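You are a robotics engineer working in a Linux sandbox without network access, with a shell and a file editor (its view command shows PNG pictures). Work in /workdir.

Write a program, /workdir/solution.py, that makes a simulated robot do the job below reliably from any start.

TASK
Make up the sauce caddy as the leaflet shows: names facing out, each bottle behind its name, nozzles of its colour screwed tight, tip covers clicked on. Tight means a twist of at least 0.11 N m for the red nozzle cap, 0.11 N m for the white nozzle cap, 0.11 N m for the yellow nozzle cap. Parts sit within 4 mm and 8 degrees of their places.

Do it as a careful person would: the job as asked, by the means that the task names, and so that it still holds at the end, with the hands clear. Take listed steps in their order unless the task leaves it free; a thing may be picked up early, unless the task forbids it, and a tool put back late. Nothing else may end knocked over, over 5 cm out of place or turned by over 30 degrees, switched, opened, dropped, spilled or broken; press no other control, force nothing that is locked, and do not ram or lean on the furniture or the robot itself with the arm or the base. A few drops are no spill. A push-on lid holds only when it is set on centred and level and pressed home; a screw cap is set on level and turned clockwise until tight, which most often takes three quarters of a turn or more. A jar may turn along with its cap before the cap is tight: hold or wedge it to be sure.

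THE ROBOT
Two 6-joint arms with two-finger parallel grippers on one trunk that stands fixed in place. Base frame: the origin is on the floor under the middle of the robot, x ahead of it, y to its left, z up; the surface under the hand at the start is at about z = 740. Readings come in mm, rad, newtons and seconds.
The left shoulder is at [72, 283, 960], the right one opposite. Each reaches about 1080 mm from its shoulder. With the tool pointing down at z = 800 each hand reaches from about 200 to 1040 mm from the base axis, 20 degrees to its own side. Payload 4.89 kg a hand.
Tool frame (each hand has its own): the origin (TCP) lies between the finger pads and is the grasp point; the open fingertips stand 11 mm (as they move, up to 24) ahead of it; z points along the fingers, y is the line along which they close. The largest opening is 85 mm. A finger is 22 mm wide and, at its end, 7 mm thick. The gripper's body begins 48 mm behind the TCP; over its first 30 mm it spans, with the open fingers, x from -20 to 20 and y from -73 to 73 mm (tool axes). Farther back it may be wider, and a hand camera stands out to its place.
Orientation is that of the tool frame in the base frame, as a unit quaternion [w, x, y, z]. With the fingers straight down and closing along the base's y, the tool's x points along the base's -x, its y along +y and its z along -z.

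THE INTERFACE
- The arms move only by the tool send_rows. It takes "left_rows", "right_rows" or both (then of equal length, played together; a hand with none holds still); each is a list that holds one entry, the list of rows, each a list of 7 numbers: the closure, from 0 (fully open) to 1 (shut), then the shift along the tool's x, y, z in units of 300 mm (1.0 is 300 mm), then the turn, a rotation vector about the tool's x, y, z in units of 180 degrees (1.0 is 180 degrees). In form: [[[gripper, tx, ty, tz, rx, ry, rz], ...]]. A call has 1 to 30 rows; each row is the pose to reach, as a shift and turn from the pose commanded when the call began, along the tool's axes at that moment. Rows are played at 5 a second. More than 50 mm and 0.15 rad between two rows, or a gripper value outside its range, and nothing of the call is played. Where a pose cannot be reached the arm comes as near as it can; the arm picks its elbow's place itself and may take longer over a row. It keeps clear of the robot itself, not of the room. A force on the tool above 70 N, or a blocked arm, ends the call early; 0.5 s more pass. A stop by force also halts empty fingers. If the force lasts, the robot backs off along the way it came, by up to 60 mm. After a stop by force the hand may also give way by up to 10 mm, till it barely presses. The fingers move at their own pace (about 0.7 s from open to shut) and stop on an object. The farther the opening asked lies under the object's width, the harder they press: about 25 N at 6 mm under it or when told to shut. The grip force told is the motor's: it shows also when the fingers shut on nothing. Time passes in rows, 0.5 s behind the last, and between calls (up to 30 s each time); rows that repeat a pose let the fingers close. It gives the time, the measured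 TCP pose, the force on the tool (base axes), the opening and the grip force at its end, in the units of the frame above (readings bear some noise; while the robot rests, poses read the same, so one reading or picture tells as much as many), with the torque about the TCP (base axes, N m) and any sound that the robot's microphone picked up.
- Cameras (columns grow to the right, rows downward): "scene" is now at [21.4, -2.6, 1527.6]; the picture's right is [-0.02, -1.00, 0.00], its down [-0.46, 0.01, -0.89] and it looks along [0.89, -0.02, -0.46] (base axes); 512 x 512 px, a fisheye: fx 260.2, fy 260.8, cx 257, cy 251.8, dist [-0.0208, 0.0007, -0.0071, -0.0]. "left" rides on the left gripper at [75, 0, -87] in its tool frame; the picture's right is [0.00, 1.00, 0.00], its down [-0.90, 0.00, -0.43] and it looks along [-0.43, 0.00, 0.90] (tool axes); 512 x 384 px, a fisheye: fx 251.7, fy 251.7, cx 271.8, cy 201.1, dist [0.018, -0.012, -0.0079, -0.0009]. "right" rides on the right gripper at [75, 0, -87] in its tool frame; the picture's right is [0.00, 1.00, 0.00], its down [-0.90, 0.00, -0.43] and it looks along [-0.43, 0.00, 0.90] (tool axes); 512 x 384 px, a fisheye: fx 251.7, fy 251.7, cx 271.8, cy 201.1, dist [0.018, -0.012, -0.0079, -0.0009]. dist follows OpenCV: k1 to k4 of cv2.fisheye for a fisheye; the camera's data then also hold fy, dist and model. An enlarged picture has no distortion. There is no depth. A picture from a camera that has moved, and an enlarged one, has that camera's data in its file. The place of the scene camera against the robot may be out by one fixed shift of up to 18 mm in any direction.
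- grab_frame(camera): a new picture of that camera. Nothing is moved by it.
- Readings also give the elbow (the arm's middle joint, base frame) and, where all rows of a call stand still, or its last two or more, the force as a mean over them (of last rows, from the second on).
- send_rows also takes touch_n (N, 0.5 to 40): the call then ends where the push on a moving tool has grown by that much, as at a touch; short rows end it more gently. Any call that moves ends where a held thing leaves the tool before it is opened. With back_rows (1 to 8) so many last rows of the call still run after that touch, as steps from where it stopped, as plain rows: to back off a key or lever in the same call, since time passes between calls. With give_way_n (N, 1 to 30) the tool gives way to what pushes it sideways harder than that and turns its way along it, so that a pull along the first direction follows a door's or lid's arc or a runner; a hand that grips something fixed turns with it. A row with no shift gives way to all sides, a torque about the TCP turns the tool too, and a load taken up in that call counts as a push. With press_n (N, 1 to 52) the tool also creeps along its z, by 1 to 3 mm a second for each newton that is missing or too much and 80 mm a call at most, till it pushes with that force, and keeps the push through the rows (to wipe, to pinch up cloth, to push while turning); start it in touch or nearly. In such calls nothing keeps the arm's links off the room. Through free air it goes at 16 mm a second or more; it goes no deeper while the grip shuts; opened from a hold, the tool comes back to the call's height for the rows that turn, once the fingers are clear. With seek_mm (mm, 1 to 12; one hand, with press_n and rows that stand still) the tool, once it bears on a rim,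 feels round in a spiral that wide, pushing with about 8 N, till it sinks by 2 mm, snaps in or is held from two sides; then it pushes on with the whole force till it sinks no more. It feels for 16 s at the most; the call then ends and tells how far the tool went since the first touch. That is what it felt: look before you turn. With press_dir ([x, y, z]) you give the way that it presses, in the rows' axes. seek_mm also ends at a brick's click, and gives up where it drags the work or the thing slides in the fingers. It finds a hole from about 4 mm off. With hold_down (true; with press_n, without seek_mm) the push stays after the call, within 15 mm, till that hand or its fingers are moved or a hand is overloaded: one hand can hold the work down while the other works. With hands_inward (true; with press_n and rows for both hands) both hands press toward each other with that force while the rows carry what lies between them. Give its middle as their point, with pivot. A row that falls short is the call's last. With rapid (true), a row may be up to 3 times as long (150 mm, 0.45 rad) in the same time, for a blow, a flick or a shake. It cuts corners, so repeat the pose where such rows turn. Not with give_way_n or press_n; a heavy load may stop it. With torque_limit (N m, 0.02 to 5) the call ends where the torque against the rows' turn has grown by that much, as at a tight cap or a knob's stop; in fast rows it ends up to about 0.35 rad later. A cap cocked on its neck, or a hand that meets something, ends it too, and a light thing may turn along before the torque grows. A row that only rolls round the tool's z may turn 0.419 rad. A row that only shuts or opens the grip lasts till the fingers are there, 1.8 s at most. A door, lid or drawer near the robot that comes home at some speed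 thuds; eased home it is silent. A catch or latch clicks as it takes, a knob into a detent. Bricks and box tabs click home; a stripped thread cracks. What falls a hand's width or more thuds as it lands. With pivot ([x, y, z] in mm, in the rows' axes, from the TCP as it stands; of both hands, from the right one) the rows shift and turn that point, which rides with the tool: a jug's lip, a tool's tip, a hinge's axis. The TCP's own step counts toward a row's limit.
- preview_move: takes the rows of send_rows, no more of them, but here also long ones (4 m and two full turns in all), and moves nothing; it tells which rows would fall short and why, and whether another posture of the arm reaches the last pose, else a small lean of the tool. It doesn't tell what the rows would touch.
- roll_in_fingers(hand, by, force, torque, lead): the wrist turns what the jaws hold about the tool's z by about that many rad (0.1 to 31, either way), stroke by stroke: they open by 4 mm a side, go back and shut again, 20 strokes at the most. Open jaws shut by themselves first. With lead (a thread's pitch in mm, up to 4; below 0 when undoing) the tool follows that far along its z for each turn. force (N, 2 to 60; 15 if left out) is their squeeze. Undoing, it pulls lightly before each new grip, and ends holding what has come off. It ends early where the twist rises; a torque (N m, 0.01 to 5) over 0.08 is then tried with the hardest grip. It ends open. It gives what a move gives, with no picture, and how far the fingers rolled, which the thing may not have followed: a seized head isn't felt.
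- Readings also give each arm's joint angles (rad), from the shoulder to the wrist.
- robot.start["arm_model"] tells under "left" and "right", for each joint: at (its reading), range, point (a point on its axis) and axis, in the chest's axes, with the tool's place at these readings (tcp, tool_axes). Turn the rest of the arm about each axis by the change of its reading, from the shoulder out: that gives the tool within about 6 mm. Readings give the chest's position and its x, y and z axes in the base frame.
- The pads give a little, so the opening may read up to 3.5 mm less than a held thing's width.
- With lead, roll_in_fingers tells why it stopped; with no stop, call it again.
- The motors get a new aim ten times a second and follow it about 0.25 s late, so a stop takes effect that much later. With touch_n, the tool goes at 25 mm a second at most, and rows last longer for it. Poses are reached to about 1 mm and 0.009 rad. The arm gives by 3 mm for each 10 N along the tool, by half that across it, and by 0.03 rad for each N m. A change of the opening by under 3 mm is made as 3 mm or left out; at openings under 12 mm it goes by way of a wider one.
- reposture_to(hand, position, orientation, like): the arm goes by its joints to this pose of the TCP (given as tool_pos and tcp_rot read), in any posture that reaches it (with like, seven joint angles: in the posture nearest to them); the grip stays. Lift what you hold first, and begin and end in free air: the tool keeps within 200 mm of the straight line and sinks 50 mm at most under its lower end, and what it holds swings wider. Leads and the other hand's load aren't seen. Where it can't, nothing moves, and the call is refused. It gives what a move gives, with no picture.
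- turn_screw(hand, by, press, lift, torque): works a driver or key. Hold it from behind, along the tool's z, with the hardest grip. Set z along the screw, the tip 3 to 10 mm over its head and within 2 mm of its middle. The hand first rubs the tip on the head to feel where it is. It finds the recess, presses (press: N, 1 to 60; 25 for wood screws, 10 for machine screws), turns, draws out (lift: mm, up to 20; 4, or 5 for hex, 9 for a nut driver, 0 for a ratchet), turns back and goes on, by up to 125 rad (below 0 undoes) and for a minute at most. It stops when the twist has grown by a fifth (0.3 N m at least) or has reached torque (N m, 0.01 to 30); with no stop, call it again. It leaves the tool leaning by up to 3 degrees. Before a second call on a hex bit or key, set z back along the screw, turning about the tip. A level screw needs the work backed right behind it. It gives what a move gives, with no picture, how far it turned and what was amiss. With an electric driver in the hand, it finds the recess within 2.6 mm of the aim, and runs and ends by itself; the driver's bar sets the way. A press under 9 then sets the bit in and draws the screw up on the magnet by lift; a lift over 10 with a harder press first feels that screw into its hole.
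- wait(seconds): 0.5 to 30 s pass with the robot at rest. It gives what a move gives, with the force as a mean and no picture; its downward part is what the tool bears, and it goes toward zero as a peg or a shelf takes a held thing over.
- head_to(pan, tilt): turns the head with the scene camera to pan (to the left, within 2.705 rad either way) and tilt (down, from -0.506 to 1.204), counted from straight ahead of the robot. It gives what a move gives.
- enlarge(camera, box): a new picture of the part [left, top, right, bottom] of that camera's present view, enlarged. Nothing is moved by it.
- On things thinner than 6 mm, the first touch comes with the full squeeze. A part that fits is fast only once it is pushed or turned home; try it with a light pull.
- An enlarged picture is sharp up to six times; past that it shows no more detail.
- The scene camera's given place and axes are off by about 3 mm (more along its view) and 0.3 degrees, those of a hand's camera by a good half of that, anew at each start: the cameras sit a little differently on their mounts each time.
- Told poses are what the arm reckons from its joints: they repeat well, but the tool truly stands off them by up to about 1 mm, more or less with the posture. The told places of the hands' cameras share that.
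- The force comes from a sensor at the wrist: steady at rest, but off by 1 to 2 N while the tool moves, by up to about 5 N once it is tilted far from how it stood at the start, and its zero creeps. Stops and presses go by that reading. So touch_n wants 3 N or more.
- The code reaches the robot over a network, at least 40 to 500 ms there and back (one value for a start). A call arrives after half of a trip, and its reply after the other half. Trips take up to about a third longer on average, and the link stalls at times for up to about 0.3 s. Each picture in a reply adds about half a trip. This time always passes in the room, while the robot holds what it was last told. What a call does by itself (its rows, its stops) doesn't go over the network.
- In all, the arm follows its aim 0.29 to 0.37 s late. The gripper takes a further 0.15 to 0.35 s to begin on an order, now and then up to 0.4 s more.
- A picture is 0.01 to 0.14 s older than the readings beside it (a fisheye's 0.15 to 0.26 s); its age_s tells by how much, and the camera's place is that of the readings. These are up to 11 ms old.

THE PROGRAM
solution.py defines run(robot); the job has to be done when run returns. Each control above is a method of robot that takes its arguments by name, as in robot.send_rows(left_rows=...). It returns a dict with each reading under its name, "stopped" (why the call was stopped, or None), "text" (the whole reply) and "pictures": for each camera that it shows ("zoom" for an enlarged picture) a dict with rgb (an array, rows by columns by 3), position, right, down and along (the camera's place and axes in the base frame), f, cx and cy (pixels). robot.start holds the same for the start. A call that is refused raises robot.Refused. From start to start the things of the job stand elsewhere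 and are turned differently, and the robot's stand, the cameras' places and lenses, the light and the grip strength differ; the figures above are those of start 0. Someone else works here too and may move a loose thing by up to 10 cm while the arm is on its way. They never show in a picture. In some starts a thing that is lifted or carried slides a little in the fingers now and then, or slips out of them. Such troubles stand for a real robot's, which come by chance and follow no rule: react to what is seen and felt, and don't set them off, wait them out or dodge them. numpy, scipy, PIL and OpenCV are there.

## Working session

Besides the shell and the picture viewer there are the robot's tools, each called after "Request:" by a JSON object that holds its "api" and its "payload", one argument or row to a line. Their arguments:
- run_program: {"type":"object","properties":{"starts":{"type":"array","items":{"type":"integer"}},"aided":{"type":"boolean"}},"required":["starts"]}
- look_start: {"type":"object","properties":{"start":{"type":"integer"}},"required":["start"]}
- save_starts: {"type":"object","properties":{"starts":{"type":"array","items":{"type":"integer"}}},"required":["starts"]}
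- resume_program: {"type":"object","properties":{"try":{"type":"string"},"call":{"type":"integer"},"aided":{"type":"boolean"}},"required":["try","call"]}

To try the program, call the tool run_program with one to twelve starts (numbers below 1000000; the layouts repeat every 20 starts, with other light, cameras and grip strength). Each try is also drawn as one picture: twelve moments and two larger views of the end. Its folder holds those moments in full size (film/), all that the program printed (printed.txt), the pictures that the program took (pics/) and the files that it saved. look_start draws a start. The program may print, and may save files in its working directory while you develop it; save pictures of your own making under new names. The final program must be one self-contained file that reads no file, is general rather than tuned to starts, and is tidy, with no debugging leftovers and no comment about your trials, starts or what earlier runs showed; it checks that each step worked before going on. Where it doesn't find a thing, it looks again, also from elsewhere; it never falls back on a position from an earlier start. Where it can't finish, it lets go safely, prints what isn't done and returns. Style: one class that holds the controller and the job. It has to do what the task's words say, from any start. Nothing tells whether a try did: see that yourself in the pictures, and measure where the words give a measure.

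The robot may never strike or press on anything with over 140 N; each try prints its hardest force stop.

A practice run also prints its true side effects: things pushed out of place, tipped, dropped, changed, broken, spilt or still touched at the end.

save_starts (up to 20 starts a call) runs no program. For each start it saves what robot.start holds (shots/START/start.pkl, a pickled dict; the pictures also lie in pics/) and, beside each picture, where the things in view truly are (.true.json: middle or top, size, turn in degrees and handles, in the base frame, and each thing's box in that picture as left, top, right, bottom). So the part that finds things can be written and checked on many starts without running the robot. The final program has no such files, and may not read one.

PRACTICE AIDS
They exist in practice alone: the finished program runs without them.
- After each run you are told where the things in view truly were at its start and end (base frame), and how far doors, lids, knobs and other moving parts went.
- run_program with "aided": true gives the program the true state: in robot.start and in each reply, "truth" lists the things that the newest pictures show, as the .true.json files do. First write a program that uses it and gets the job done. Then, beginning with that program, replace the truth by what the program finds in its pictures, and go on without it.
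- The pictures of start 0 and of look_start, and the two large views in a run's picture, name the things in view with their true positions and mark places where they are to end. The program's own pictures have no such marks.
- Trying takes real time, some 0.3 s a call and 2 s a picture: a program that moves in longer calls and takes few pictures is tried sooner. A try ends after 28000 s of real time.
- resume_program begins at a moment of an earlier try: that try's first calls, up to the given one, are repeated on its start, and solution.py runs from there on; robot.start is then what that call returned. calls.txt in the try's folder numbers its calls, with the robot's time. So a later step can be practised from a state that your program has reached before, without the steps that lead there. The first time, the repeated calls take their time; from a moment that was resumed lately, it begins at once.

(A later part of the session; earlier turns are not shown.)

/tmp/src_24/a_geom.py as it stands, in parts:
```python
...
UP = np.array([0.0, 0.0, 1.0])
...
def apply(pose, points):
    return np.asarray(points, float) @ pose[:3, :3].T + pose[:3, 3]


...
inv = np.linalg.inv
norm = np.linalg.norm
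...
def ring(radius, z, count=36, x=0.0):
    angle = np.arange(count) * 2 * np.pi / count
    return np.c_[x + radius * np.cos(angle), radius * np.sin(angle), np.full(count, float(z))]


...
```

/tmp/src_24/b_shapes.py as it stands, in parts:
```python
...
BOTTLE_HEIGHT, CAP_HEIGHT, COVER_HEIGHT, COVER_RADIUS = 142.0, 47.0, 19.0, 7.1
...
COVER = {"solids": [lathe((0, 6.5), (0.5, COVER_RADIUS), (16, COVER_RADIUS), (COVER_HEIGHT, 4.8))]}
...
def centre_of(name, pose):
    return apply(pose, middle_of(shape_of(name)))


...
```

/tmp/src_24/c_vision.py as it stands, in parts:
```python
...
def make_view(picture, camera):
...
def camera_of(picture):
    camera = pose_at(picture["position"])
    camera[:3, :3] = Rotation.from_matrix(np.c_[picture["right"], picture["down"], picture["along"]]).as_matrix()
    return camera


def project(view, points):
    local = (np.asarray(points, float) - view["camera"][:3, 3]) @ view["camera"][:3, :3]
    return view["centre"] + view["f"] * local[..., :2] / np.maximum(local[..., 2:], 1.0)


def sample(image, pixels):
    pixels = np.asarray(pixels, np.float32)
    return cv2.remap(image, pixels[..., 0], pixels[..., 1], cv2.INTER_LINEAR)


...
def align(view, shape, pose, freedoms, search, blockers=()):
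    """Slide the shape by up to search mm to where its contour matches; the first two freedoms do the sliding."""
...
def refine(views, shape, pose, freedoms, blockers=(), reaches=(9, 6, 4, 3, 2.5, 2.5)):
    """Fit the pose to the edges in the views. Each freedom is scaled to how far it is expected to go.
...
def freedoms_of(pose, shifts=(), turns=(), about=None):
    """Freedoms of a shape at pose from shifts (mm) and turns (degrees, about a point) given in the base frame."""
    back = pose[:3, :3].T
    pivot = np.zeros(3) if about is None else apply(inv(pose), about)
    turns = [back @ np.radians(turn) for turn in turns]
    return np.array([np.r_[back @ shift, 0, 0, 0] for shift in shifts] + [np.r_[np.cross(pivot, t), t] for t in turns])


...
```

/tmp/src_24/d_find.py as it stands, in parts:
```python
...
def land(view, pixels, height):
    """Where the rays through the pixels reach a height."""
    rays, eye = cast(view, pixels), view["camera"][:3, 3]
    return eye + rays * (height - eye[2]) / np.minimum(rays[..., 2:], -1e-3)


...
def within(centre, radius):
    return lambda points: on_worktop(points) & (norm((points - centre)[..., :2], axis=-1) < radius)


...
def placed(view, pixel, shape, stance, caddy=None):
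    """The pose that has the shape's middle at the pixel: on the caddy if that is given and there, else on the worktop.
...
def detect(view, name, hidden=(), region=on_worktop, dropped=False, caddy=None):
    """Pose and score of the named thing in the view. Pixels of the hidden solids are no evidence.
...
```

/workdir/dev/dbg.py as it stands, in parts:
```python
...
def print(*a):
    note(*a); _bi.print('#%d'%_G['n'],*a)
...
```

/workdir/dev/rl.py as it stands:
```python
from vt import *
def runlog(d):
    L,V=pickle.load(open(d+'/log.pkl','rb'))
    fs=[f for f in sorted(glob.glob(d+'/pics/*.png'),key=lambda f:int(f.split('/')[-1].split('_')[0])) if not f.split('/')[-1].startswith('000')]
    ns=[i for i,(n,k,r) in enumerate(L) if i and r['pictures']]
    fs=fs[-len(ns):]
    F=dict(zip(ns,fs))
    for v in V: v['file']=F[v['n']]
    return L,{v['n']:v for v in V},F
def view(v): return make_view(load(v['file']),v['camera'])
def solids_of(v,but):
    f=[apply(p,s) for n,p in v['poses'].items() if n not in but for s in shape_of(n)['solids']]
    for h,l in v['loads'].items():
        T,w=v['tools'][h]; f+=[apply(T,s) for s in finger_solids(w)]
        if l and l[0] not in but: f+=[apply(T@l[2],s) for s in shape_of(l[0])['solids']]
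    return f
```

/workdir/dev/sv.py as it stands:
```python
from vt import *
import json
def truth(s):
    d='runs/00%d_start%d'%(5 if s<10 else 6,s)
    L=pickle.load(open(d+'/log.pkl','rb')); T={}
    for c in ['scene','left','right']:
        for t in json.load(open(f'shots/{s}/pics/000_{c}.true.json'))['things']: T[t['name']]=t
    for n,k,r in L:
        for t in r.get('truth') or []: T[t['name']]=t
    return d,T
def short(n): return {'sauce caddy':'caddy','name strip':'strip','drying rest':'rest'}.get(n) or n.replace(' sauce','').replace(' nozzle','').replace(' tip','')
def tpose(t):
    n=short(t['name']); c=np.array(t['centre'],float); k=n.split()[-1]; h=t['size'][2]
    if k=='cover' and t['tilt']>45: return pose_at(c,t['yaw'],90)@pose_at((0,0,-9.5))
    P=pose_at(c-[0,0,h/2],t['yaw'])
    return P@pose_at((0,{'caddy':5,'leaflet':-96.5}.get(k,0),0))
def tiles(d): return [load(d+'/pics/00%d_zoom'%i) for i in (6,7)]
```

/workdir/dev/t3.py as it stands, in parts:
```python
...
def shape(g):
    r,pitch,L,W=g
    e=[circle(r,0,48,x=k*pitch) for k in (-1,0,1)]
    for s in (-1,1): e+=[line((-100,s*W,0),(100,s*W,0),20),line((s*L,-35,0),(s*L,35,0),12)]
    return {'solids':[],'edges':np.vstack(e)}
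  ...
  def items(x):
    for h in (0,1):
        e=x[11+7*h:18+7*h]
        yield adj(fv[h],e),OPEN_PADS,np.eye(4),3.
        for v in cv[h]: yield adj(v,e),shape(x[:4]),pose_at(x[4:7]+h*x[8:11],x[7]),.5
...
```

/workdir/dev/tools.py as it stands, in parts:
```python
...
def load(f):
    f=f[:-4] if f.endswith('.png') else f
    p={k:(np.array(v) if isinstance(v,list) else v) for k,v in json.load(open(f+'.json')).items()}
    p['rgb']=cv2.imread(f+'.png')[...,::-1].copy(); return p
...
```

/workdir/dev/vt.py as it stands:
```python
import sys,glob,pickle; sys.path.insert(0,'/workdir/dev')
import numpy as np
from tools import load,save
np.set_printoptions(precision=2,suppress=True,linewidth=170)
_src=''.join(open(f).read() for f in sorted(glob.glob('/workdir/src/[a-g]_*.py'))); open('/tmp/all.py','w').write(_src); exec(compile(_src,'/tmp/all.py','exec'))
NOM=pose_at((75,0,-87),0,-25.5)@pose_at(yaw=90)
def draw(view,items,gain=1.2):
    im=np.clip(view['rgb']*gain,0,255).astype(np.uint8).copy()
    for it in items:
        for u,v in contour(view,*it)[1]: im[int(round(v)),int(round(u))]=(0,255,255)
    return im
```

```bash
cd /workdir
ls runs/024_start63 runs/024_start63/pics | head -150; cat dev/pv.py; sed -n 330,420p runs/024_start69/calls.txt | cut -c1-220
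```

```text
runs/024_start63:
calls.txt
film
film.png
pics
printed.txt
solution.py

runs/024_start63/pics:
000_left.json
000_left.png
000_right.json
000_right.png
000_scene.json
000_scene.png
006_zoom.json
006_zoom.png
010_zoom.json
010_zoom.png
012_zoom.json
012_zoom.png
013_zoom.json
013_zoom.png
016_zoom.json
016_zoom.png
018_zoom.json
018_zoom.png
021_zoom.json
021_zoom.png
023_zoom.json
023_zoom.png
028_zoom.json
028_zoom.png
031_zoom.json
031_zoom.png
033_zoom.json
033_zoom.png
036_zoom.json
036_zoom.png
038_zoom.json
038_zoom.png
041_zoom.json
041_zoom.png
043_zoom.json
043_zoom.png
046_zoom.json
046_zoom.png
050_zoom.json
050_zoom.png
063_zoom.json
063_zoom.png
070_zoom.json
070_zoom.png
081_zoom.json
081_zoom.png
087_zoom.json
087_zoom.png
092_zoom.json
092_zoom.png
108_zoom.json
108_zoom.png
112_zoom.json
112_zoom.png
123_zoom.json
123_zoom.png
136_zoom.json
136_zoom.png
146_zoom.json
146_zoom.png
157_zoom.json
157_zoom.png
169_zoom.json
169_zoom.png
181_zoom.json
181_zoom.png
195_zoom.json
195_zoom.png
201_zoom.json
201_zoom.png
247_zoom.json
247_zoom.png
260_zoom.json
260_zoom.png
267_zoom.json
267_zoom.png
311_zoom.json
311_zoom.png
325_zoom.json
325_zoom.png
331_zoom.json
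331_zoom.png
385_zoom.json
385_zoom.png
396_zoom.json
396_zoom.png
398_zoom.json
398_zoom.png
408_zoom.json
408_zoom.png
422_zoom.json
422_zoom.png
425_zoom.json
425_zoom.png
434_zoom.json
434_zoom.png
436_zoom.json
436_zoom.png
482_zoom.json
482_zoom.png
488_zoom.json
488_zoom.png
497_zoom.json
497_zoom.png
499_zoom.json
499_zoom.png
545_zoom.json
545_zoom.png
548_zoom.json
548_zoom.png
557_zoom.json
557_zoom.png
559_zoom.json
559_zoom.png
604_zoom.json
604_zoom.png
607_zoom.json
607_zoom.png
617_zoom.json
617_zoom.png
619_zoom.json
619_zoom.png
664_zoom.json
664_zoom.png
667_zoom.json
667_zoom.png
676_zoom.json
676_zoom.png
678_zoom.json
678_zoom.png
723_zoom.json
723_zoom.png
726_zoom.json
726_zoom.png
736_zoom.json
736_zoom.png
738_zoom.json
738_zoom.png
# pv.py cols size run:n ... : montage of logged views with believed poses (after that view) drawn
import sys; sys.path.insert(0,'/workdir/dev')
from rl import *
c,z=int(sys.argv[1]),int(sys.argv[2]); ims=[]
for a in sys.argv[3:]:
    r,n=a.split(':'); L,V,F=runlog('/workdir/runs/'+r); k=max(k for k in F if k<=int(n))
    im=cv2.resize(np.array(load(F[k])['rgb']),(z,z)); cv2.putText(im,'%s:%d'%(r[4:],k),(3,14),0,.5,(0,255,0)); ims.append(im)
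ims+=[ims[0]*0]*(-len(ims)%c); cv2.imwrite('/workdir/v/m.png',np.vstack([np.hstack(ims[k:k+c]) for k in range(0,len(ims),c)])[...,::-1])
330 775.8 s send_rows
331 777.6 s send_rows
332 783.0 s send_rows
333 783.3 s enlarge
334 785.1 s send_rows
335 785.4 s enlarge
336 787.7 s send_rows
337 788.9 s send_rows
338 790.2 s send_rows
339 792.3 s send_rows
340 793.5 s send_rows
341 794.8 s send_rows
342 796.1 s send_rows
343 797.4 s send_rows
344 799.4 s send_rows
345 800.7 s send_rows
346 802.3 s send_rows
347 803.6 s send_rows
348 804.9 s send_rows
349 806.8 s send_rows
350 808.1 s send_rows
351 809.8 s send_rows
352 811.1 s send_rows
353 812.3 s send_rows
354 814.3 s send_rows
355 815.6 s send_rows
356 817.2 s send_rows
357 818.5 s send_rows
358 819.7 s send_rows
359 821.8 s send_rows
360 823.0 s send_rows
361 824.7 s send_rows
362 826.0 s send_rows
363 827.2 s send_rows
364 829.1 s send_rows
365 830.4 s send_rows
366 832.3 s send_rows
367 833.6 s send_rows
368 834.9 s send_rows
369 836.9 s send_rows
370 838.2 s send_rows
371 839.9 s send_rows
372 841.7 s send_rows
373 845.3 s send_rows
374 849.0 s send_rows
375 850.7 s send_rows
376 852.8 s send_rows
377 854.6 s send_rows
378 856.4 s send_rows
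379 856.7 s enlarge
380 858.8 s send_rows
381 860.5 s send_rows
382 860.8 s enlarge
383 863.1 s send_rows
384 864.3 s send_rows
385 865.6 s send_rows
386 866.9 s send_rows
387 870.1 s send_rows
388 872.0 s send_rows
389 873.8 s send_rows
390 877.6 s send_rows
391 877.9 s enlarge
392 879.7 s send_rows
393 880.0 s enlarge
394 882.3 s send_rows
395 883.6 s send_rows
396 884.9 s send_rows
397 886.9 s send_rows
398 888.1 s send_rows
399 889.4 s send_rows
400 890.6 s send_rows
401 892.0 s send_rows
402 894.0 s send_rows
403 895.2 s send_rows
404 896.9 s send_rows
405 898.1 s send_rows
406 899.4 s send_rows
407 901.3 s send_rows
408 902.6 s send_rows
409 904.3 s send_rows
410 905.5 s send_rows
411 906.8 s send_rows
412 908.8 s send_rows
413 910.1 s send_rows
414 911.8 s send_rows
415 913.0 s send_rows
416 914.3 s send_rows
417 916.2 s send_rows
418 917.5 s send_rows
419 919.4 s send_rows
420 920.6 s send_rows
```

```bash
cd /workdir; cat > dev/pm.py <<'E'
# pm.py cols size run:a-b ... : montage of a run's pictures in call range
import sys,glob,os,cv2,numpy as np
c,z=int(sys.argv[1]),int(sys.argv[2]); ims=[]
for a in sys.argv[3:]:
    r,n=a.split(':'); lo,hi=(map(int,n.split('-')) if '-' in n else (int(n),int(n)))
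    for f in sorted(glob.glob('/workdir/runs/%s/pics/*.png'%r),key=lambda f:int(os.path.basename(f).split('_')[0])):
        k=int(os.path.basename(f).split('_')[0])
        if lo<=k<=hi:
            im=cv2.resize(cv2.imread(f),(z,z),interpolation=cv2.INTER_AREA); cv2.putText(im,'%s:%d'%(r[4:],k),(3,14),0,.5,(0,255,0)); ims.append(im)
ims+=[ims[0]*0]*(-len(ims)%c); cv2.imwrite('/workdir/v/m.png',np.vstack([np.hstack(ims[k:k+c]) for k in range(0,len(ims),c)]))
E
python dev/pm.py 4 380 024_start69:300-460; cp v/m.png v/m69.png; python dev/pm.py 4 380 024_start63:380-500
```

```text
(no output)
```

View /workdir/v/m69.png

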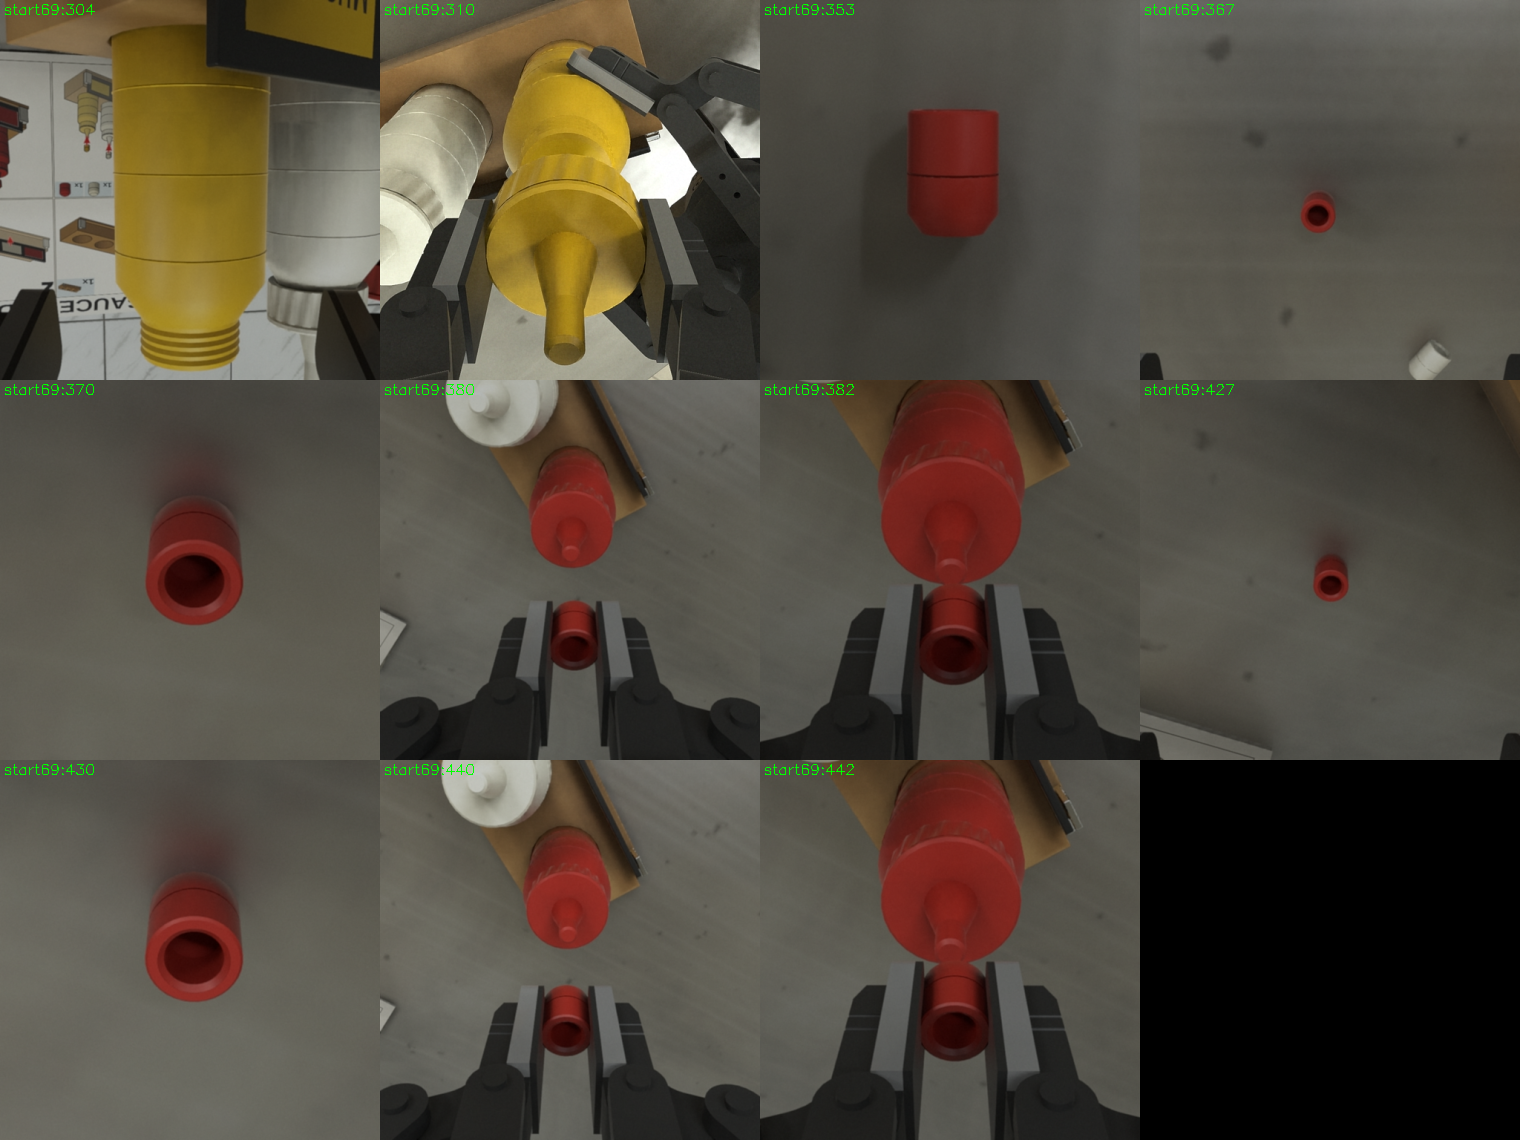

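View /workdir/v/m.png

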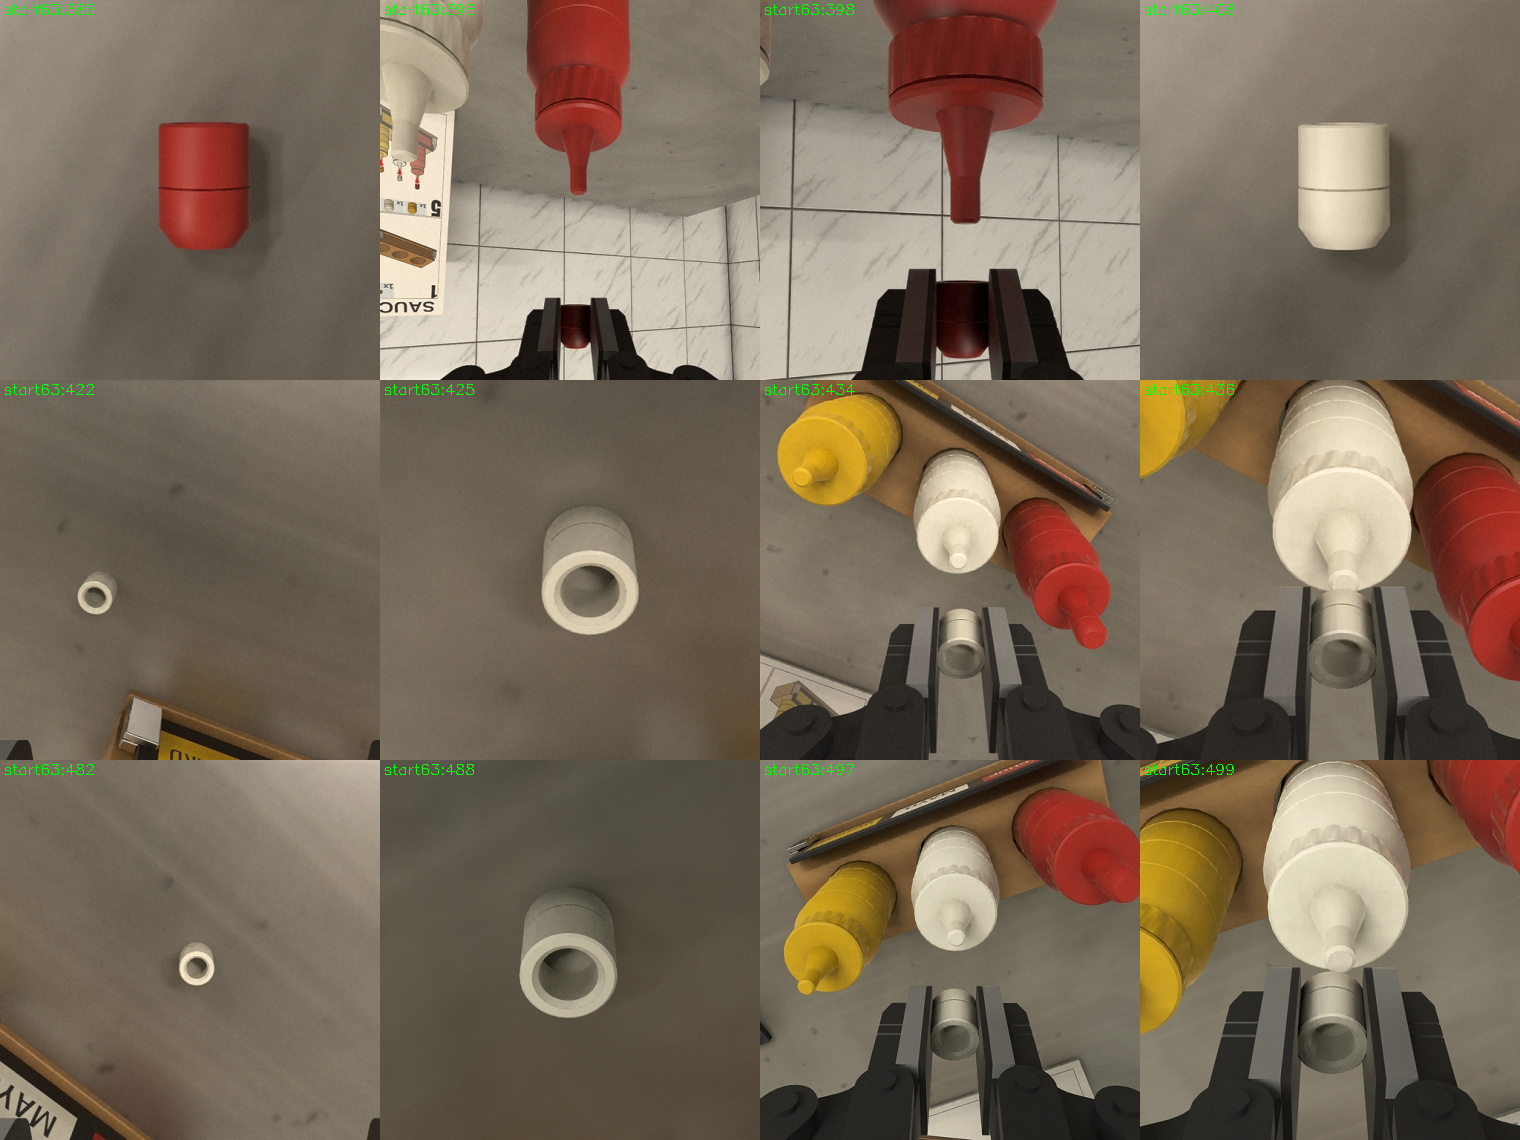

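```bash
cd /workdir; cat dev/rl.py; cat dev/t_insp.py; cat runs/024_start69/pics/367_zoom.json; ls runs | tr '\n' ' '; cat dev/ed.py
```

```text
from vt import *
def runlog(d):
    L,V=pickle.load(open(d+'/log.pkl','rb'))
    fs=[f for f in sorted(glob.glob(d+'/pics/*.png'),key=lambda f:int(f.split('/')[-1].split('_')[0])) if not f.split('/')[-1].startswith('000')]
    ns=[i for i,(n,k,r) in enumerate(L) if i and r['pictures']]
    fs=fs[-len(ns):]
    F=dict(zip(ns,fs))
    for v in V: v['file']=F[v['n']]
    return L,{v['n']:v for v in V},F
def view(v): return make_view(load(v['file']),v['camera'])
def solids_of(v,but):
    f=[apply(p,s) for n,p in v['poses'].items() if n not in but for s in shape_of(n)['solids']]
    for h,l in v['loads'].items():
        T,w=v['tools'][h]; f+=[apply(T,s) for s in finger_solids(w)]
        if l and l[0] not in but: f+=[apply(T@l[2],s) for s in shape_of(l[0])['solids']]
    return f
# replay inspect() on logged views: t_insp.py run:name:n[,n] ...
import sys,time; sys.path.insert(0,'/workdir/dev')
from rl import *
def note(*a): print('   ',*a)
def note_pose(s,tag,name,pose,*a):
    t=s.T.get(name)
    if pose is None: return print('    NONE',*a)
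    print('   ',centre_of(name,pose).round(1),'yaw %.0f lean %.0f'%(yaw_of(pose),lean_of(pose)),*[np.round(x,2) for x in a],'TRUE',t and (t['centre'],t['yaw'],t['tilt']),end='\n')
import vt; vt.note=note; vt.note_pose=note_pose
class R: start={}
class P(CaddyMaker):
    def __init__(s,vs):
        super().__init__(R()); s.vs=vs; s.v=v=vs[-1]; s.poses=dict(v['poses']); s.T=v['truth']
    def tool(s,h): return s.v['tools'][h][0]
    def width(s,h): return s.v['tools'][h][1]
    def view_from_above(s,*a):
        if s.vs: s.v=s.vs.pop(0); s.w=view(s.v); return s.w
ims=[]
for a in sys.argv[1:]:
    r,name,ns=a.split(':'); name=name.replace('_',' '); L,V,F=runlog('/workdir/runs/'+r); vs=[V[int(n)] for n in ns.split(',')]; v=vs[0]; p=P(vs); p.dropped.update([name]*(name!='caddy')); p.mounted={k for k,q in p.poses.items() if name=='caddy' and k in PARTS+['strip'] and norm((q-p.poses['caddy'])[:2,3])<85 and q[2,3]>748.5 and lean_of(q)<5}; p.strip_ran=-Y; t=time.time(); print(a,end='')
    g=v['poses'].get(name); g=g if g is not None else pose_at(apply(v['tool'],(20,0,110))*(1,1,0)+(0,0,TABLE))
    ok=p.inspect(name,g); print(' ->',ok,'%.1fs'%(time.time()-t))
    ims.append(cv2.resize(draw(p.w,[(shape_of(name),p.poses[name])] if ok else []),(400,400)))
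ims+=[ims[0]*0]*(-len(ims)%4); cv2.imwrite('/workdir/v/m.png',np.vstack([np.hstack(ims[k:k+4]) for k in range(0,len(ims),4)])[...,::-1])
{"position": [554.9, -220.0, 948.0], "right": [0.0021, 1.0, -0.0041], "down": [0.9028, -0.0001, 0.4299], "along": [0.4299, -0.0046, -0.9028], "f": 634.2, "cx": 258.3, "cy": 386.9, "age_s": 0.218}002_start3 003_start3 004_start3 005_start0 005_start1 005_start2 005_start3 005_start4 005_start5 005_start6 005_start7 005_start8 005_start9 006_start10 006_start11 006_start12 006_start13 006_start14 006_start15 006_start16 006_start17 006_start18 006_start19 007_start3 008_start3 009_start3 010_start3 011_start3 012_start3 013_start0 013_start1 013_start6 013_start8 014_start3 015_start0 015_start1 015_start2 015_start6 016_start3 016_start4 016_start5 016_start7 016_start8 016_start9 017_start10 017_start11 017_start3 017_start4 017_start5 017_start7 017_start8 017_start9 018_start0 018_start1 018_start12 018_start13 018_start14 018_start15 018_start16 018_start17 018_start18 018_start19 018_start6 018_start7 019_start1 019_start12 019_start16 019_start22 019_start23 019_start24 019_start25 019_start28 019_start29 019_start30 019_start31 019_start34 020_start28 020_start40 020_start41 020_start42 020_start44 020_start46 020_start47 020_start49 020_start53 020_start55 020_start57 020_start58 021_start3 021_start6 021_start9 022_start14 022_start3 022_start6 023_start12 023_start16 023_start25 023_start28 023_start40 023_start41 023_start42 023_start47 023_start53 023_start55 023_start57 023_start58 024_start60 024_start61 024_start62 024_start63 024_start64 024_start65 024_start66 024_start67 024_start68 024_start69 024_start70 024_start71 def sub(path, old, new):
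    path='/workdir/src/'+path if '/' not in path else path
    s=open(path).read(); assert s.count(old)==1,(path,old[:70],s.count(old)); open(path,'w').write(s.replace(old,new))
def between(path, a, b, new):
    path='/workdir/src/'+path if '/' not in path else path
    s=open(path).read(); assert s.count(a)==1,(a,s.count(a)); i=s.index(a); j=s.index(b,i) if b else len(s); open(path,'w').write(s[:i]+new+s[j:])
```

```bash
cd /workdir; cat dev/mock.py; cat dev/drop.py
```

```text
import sys,glob,time,pickle; sys.path.insert(0,'/workdir/dev')
import numpy as np
np.set_printoptions(precision=0,suppress=True,linewidth=200)
src=''.join(open(f).read() for f in sorted(glob.glob('/workdir/src/[a-g]_*.py')))
exec(compile(src,'/tmp/all.py','exec')); open('/tmp/all.py','w').write(src)
import sv
V='-v' in sys.argv
LOG=[]
def note(*a):
    if V and a[0] in('fetch','relay','plans','hand over','shunt'): print('   ',*a)
    if a[0]=='shunt': LOG.append('draw '+a[1])
    if a[0]=='relay' and '-f' not in sys.argv: LOG.append('relay '+a[1])
    if a[0]=='fetch' and 7<a[2]<np.inf: LOG.append('cost %s %.0f'%(a[1],a[2]))
def _no(*a): pass
def note_error():
    import traceback
    if sys.exc_info()[0] is not Trouble: traceback.print_exc()
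note_pose=note_reply=note_view=note_close=note_tight=_no
class R:
    start={}
    class Refused(Exception): pass
    def wait(s,**k): return {'stopped':None}
class M(CaddyMaker):
    def __init__(s,T):
        super().__init__(R()); s.t={h:PARKED[h].copy() for h in HANDS}; s.w={h:85. for h in HANDS}; s.T=T; s.calls=0; s.rows=0; s.state={'stopped':None,'left_ft_torque':[0,0,0],'left_contact_force':[0,0,0],'right_contact_force':[0,0,0],'right_ft_torque':[0,0,0]}; s.turn=0
    def tool(s,h): return s.t[h].copy()
    def width(s,h): return s.w[h]
    def send(s,h,steps,**o):
        s.calls+=1; s.rows+=len(steps)+3; assert 1<=len(steps)<=30,len(steps)
        P=[np.eye(4)]+[nudge(x) for x in steps]
        for a,b in zip(P,P[1:]):
            d=step_of(inv(a)@b); assert norm(d[:3])<=50 and (norm(d[3:])<=.15 or norm(d[:5])<1e-6 and abs(d[5])<.419),d
        st,_=posture(h,np.array([s.t[h]@p for p in P[1:]]))
        if np.isinf(st).any(): LOG.append('OUT:'+sys._getframe(2).f_code.co_name)
        s.t[h]=s.t[h]@P[-1]
        if 'torque_limit' in o:
            s.turn+=sum(step_of(inv(a)@b)[5] for a,b in zip(P,P[1:]))
            if s.turn>12.5: s.turn=0; return 'torque'
    def tighten(s,h,i): return True
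    def follow(s,h,way,pace=40):
        if pace<10: return super().follow(h,way,pace)
        T=np.concatenate(list(paced(way,8))); o=other_hand(h); ob=s.balls(o,s.tool(o)[None],s.width(o),s.loads[o])[1][0]
        st,g,z=s.room(h,T,s.width(h),s.loads[h],others=ob)
        if g.min()<min(8,g[0],g[-1])-2 or z.min()<10: LOG.append('TIGHT %.0f z%.0f %s'%(g.min(),z.min(),s.loads[h] and s.loads[h].name))
        if V and s.loads[h]: print('   carry',s.loads[h].name,z[::4])
        super().follow(h,way)
    def touch(s,h,by,force,pace=4.):
        if s.loads[h]: by=by*(1-(6 if norm(by)<17 else 5)/norm(by))
        s.state['heard']='snap'
        s.straight(h,shifted(s.tool(h),by),max(pace,norm(by)/25)); return bool(s.loads[h])
    def set_opening(s,h,o):
        s.calls+=1
        if o==0:
            f=sys._getframe(1); o={'holding':50,'hand_over_strip':4}.get(f.f_code.co_name,41.5)
            if f.f_code.co_name=='pick': o=f.f_locals['grip'].width
        s.w[h]=o
    def look(s,*a): return None
    def fit(s,v,n,p,*a,**k): return p,1.
    def refit_load(s,*a): pass
    def on_its_seat(s,n):
        s.names_on=lambda *a: tuple(s.holes); s.look=lambda *a:1; t=dict(s.t); r=super().on_its_seat(n)
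        e=apply(inv(s.seat_of(n)),[(s.t[h]@MOUNT)[:3,3] for h in HANDS if not np.allclose(t[h],s.t[h])])
        if not len(e) or e[:,1].min()>-90: LOG.append('SEATVIEW %s'%e)
        return r
    def locate(s,n,*a):
        if s.holder_of(n): s.lay_aside(s.holder_of(n))
        P=s.poses[n]
        if kind_of(n)=='cap' and lean_of(P)<50: s.poses[n]=pose_at((*centre_of(n,P)[:2],TABLE))
        kind=kind_of(n); d,r,sl={"caddy": (190, 190, 0), "strip": (170, 170, 30), "bottle": (170, 130, 5)}.get(kind, (110, 75, 0))
        t=dict(s.t); s.view_from_above(centre_of(n,s.poses[n]),d,r,sl,[n])
        if all(np.allclose(t[h],s.t[h]) for h in HANDS): LOG.append('NOVIEW '+n)
    def survey(s):
        for n,p in s.T.items(): s.remember(n,p)
        for n,p in FALL.items(): s.dropped.add(n); s.poses[n]=p
        s.holes=dict(red=-72,white=0,yellow=72)
        for n in sorted(['strip','caddy']+PARTS,key=lambda n:-s.poses[n][1,3]): s.locate(n)
def layout(i):
    d,T=sv.truth(i); T={sv.short(n):sv.tpose(t) for n,t in T.items()}
    if 'leaflet' not in T:
        v=join_views([make_view(p,camera_of(p)) for p in sv.tiles(d)]); P,_=detect(v,'leaflet'); S,_=detect(v,'strip'); T['leaflet']=shifted(P,(T['strip']-S)[:3,3])
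    return T
import os
if not os.path.exists('/workdir/dev/layouts.pkl'): pickle.dump([layout(i) for i in range(20)],open('/workdir/dev/layouts.pkl','wb'))
LAY=pickle.load(open('/workdir/dev/layouts.pkl','rb'))
def randlay(i):
    g=np.random.default_rng(i); T={k:v.copy() for k,v in LAY[i%20].items()}
    T['rest']=shifted(T['strip'],-8*UP)
    def ok(n,P):
        b=load_balls(shape_of(n),P)[None]; c=P[:3,3]
        return 430<c[0]<(850 if n=='caddy' else 985) and abs(c[1])<(160 if n=='caddy' else 560) and all(gap_to(b,shape_of(o),p)[0]>30 for o,p in T.items() if o!=n)
    for n in ['caddy']+PARTS:
        for _ in range(30):
            d=g.uniform(-70,70,2); P=pose_at(T[n][:3,3]+(*d,0),g.uniform(0,360) if n!='caddy' or i%2 else g.uniform(-20,20))@pose_at(-T[n][:3,3])@T[n]
            if ok(n,P): T[n]=P; break
    del T['rest']; return T
FALL={}
def fall(i,T):
    g=np.random.default_rng(i+1000); FALL.clear(); T=dict(T); T['rest']=shifted(T['strip'],-8*UP)
    for n in ['strip',COLOURS[i%3]+' bottle',COLOURS[i%3]+' cap',COLOURS[(i+1)%3]+' cap']:
        for _ in range(200):
            u=g.uniform(0,1); c=u*T[n][:2,3]+(1-u)*T['caddy'][:2,3]+g.normal(0,50,2); st=fallen(n,[g.uniform(0,360)],(90,-90,75)); S=st[g.integers(len(st))]
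            P=shifted(S,np.r_[c-centre_of(n,S)[:2],TABLE]); b=load_balls(shape_of(n),P)[None]
            if all(gap_to(b,shape_of(o),p)[0]>3 for o,p in T.items() if o!=n): FALL[n]=T[n]=P; break
def go(tag,T):
    if '-f' in sys.argv: fall(tag,T)
    LOG.clear(); m=M(T); t0=time.time()
    m.work(); r='ok' if len(m.mounted)==10 else 'FAIL caddy %s %.0f'%(T['caddy'][:2,3],yaw_of(T['caddy']))
    print(tag,r,m.calls,'calls %ds cpu %ds'%(m.rows/5,time.time()-t0),*sorted(set(LOG)),sep=' | ',flush=True)
if __name__=='__main__':
    for i in [int(a) for a in sys.argv[1:] if a[0]!='-']: go(i,LAY[i] if i<20 else randlay(i))
# practice only: let parts go on the way
_follow=CaddyMaker.follow
def _dropping(s,hand,way,pace=40):
    load=s.loads[hand]; way=np.array(way)
    if not hasattr(s,'rng'): s.rng=np.random.default_rng(int(abs(s.robot.start['left_tool_pos'][0])*10)+SEED); s.todo=[d for d in DROPS if d!='strip' or s.rng.uniform()<PSTRIP]
    if load and load.name in s.todo and norm((way[-1]-way[0])[:3])>60 and lean_of(s.held_pose(hand))<20:
        s.todo.remove(load.name); k=max(2,int(len(way)*s.rng.uniform(0.15,0.6 if 'bottle' in load.name else 1.0)))
        calls=list(paced(way[:k+1],22))
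        for i,tools in enumerate(calls):
            back=inv(s.tool(hand)); steps=[step_of(back@t) for t in tools]
            if i==len(calls)-1 and 'bottle' not in load.name:
                steps=steps[:max(2,len(steps)-2)]
                rows=[[1.0 if j<len(steps)-4 else float(1-(load.width+10)/85),*(x[:3]/300).tolist(),*(x[3:]/np.pi).tolist()] for j,x in enumerate(steps)]
                s.state=s.robot.send_rows(**{hand+'_rows':[rows]})
            else: s.send(hand,steps)
        if 'bottle' in load.name:
            s.straight(hand,s.tool(hand)@pose_at(pitch=s.rng.choice([-35,35]))); s.touch(hand,-70*UP,3)
            s.loads[hand]=None; s.set_opening(hand,80); s.rise(hand,60); s.loads[hand]=load; s.closures[hand]=1.
        note('DROPPED',load.name,s.tool(hand)[:3,3])
        s.send(hand,np.zeros((2,6)))
    _follow(s,hand,way,pace)
CaddyMaker.follow=_dropping
```

```bash
cd /workdir; cat dev/vt.py | head -40; cat > dev/t_mouth.py <<'E'
import sys; sys.path.insert(0,'/workdir/dev')
from rl import *
def ratio(v,pose):
    out=[]
    hole,rim=(sample(v['rgb'],project(v,apply(pose,ring(r,z)))[None]).sum(2)[0] for r,z in ((2.8,COVER_HEIGHT),(5.6,COVER_HEIGHT-1)))
    return np.median(hole)/np.median(rim), np.percentile(hole/rim,25), np.mean(hole)/np.mean(rim)
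def fitup(v,name,pt):
    p,s=detect(v,name,(),within(pt,40),True)
    if p is None: return None,0
    p=placed(v,project(v,centre_of(name,p)),COVER,np.eye(4))
    fr=freedoms_of(p,[3*X,3*Y,.3*UP]); p=align(v,COVER,p,fr,8)[0]
    return refine([v],COVER,p,fr)
X,Y=np.eye(3)[:2]
ims=[]
def crop(v,p,t):
    u=project(v,centre_of('cover',p)).astype(int); r=int(16*v['f']/norm(p[:3,3]-v['camera'][:3,3]))
    im=cv2.resize(cv2.getRectSubPix(np.uint8(v['rgb']),(2*r,2*r),tuple(map(float,u))),(120,120)); cv2.putText(im,t,(2,12),0,.45,(0,255,0)); ims.append(im)
for r,name,ns in (('024_start63','white cover',(422,425,482,488,545,604,664,723)),('024_start69','red cover',(367,370,427,487,547,607,667))):
    for f in sorted(glob.glob('/workdir/runs/%s/pics/*.png'%r)):
        n=int(f.split('/')[-1].split('_')[0])
        if n<ns[0]: continue
        pic=load(f); v=make_view(pic,camera_of(pic))
        if v['camera'][2,3]>970: continue
        pt=land(v,np.array(v['rgb'].shape[1::-1])/2,750); p,m=fitup(v,name,pt)
        if p is None: continue
        q=ratio(v,p); print('INV',r,n,'%.2f'%m,np.round(q,2)); crop(v,p,'I %.2f'%q[0])
for d in sorted(glob.glob('/workdir/runs/0[12]*')):
    try: L,V,F=runlog(d)
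    except Exception: continue
    for n,w in V.items():
        for name,t in w['truth'].items():
            if name.endswith('cover') and t['tilt']<10 and t['centre'][2]<755 and not any(w['loads'].values()):
                c=np.array(t['centre'],float); l=apply(inv(w['tool']),c)
                if abs(l[0]-20)<8 and abs(l[1])<8 and abs(l[2]-110)<12:
                    v=view(w); p,m=fitup(v,name,c)
                    if p is None: continue
                    q=ratio(v,p); print('UP',d[-12:],n,name,'%.2f'%m,np.round(q,2)); crop(v,p,'U %.2f'%q[0])
ims+=[ims[0]*0]*(-len(ims)%12); cv2.imwrite('/workdir/v/m.png',np.vstack([np.hstack(ims[k:k+12]) for k in range(0,len(ims),12)])[...,::-1])
E
python dev/t_mouth.py
```

```text
import sys,glob,pickle; sys.path.insert(0,'/workdir/dev')
import numpy as np
from tools import load,save
np.set_printoptions(precision=2,suppress=True,linewidth=170)
_src=''.join(open(f).read() for f in sorted(glob.glob('/workdir/src/[a-g]_*.py'))); open('/tmp/all.py','w').write(_src); exec(compile(_src,'/tmp/all.py','exec'))
NOM=pose_at((75,0,-87),0,-25.5)@pose_at(yaw=90)
def draw(view,items,gain=1.2):
    im=np.clip(view['rgb']*gain,0,255).astype(np.uint8).copy()
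    for it in items:
        for u,v in contour(view,*it)[1]: im[int(round(v)),int(round(u))]=(0,255,255)
    return im
INV 024_start63 425 0.90 [0.52 0.53 0.67]
INV 024_start63 482 1.00 [0.54 0.4  0.49]
INV 024_start63 488 0.65 [0.51 0.55 0.75]
INV 024_start63 545 0.80 [0.51 0.31 0.46]
INV 024_start63 548 0.72 [0.51 0.55 0.74]
INV 024_start63 604 0.92 [0.51 0.4  0.48]
INV 024_start63 607 0.69 [0.52 0.56 0.75]
INV 024_start63 664 0.80 [0.51 0.39 0.48]
INV 024_start63 667 0.69 [0.51 0.56 0.75]
INV 024_start63 723 0.68 [0.53 0.45 0.51]
INV 024_start63 726 0.68 [0.52 0.57 0.76]
INV 024_start69 367 0.98 [0.35 0.35 0.43]
INV 024_start69 370 0.92 [0.38 0.4  0.72]
INV 024_start69 427 0.83 [0.41 0.43 0.68]
INV 024_start69 430 0.95 [0.44 0.48 0.83]
INV 024_start69 487 0.86 [0.44 0.46 0.71]
INV 024_start69 490 0.95 [0.42 0.46 0.83]
INV 024_start69 547 0.82 [0.43 0.46 0.72]
INV 024_start69 550 0.95 [0.43 0.46 0.83]
INV 024_start69 605 0.98 [0.47 0.39 0.49]
INV 024_start69 610 0.94 [0.41 0.47 0.74]
INV 024_start69 667 0.95 [0.46 0.36 0.45]
INV 024_start69 670 0.93 [0.45 0.46 0.74]
UP s/013_start0 21 white cover 0.91 [1.24 1.09 1.26]
UP s/015_start0 21 white cover 0.89 [1.25 1.1  1.26]
UP /017_start11 23 white cover 0.95 [1.25 1.09 1.2 ]
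UP s/018_start0 21 white cover 0.92 [1.25 1.1  1.26]
UP /018_start12 31 yellow cover 0.97 [1.17 1.11 1.17]
UP /018_start15 29 yellow cover 0.94 [1.17 1.11 1.18]
UP /018_start17 30 yellow cover 1.00 [1.2  1.13 1.2 ]
UP /019_start12 33 yellow cover 0.94 [1.18 1.11 1.17]
UP /019_start16 383 white cover 1.00 [1.24 1.1  1.24]
UP /019_start25 35 red cover 0.91 [1.15 1.13 1.18]
UP /019_start34 33 yellow cover 1.00 [1.24 1.09 1.2 ]
UP /020_start40 23 white cover 0.91 [1.27 1.12 1.27]
UP /020_start42 31 yellow cover 0.98 [1.16 1.1  1.16]
UP /020_start55 31 yellow cover 0.94 [1.2  1.12 1.19]
UP /020_start57 32 yellow cover 0.97 [1.23 1.13 1.22]
UP /022_start14 33 yellow cover 1.00 [1.22 1.09 1.2 ]
UP /023_start12 33 yellow cover 0.95 [1.16 1.1  1.17]
UP /023_start25 35 red cover 0.94 [1.16 1.12 1.18]
UP /023_start40 23 white cover 0.89 [1.27 1.12 1.27]
UP /023_start40 497 white cover 0.92 [1.23 1.07 1.34]
UP /023_start42 31 yellow cover 0.95 [1.16 1.1  1.17]
UP /023_start55 31 yellow cover 0.98 [1.22 1.12 1.19]
UP /023_start57 32 yellow cover 1.00 [1.19 1.12 1.2 ]
```

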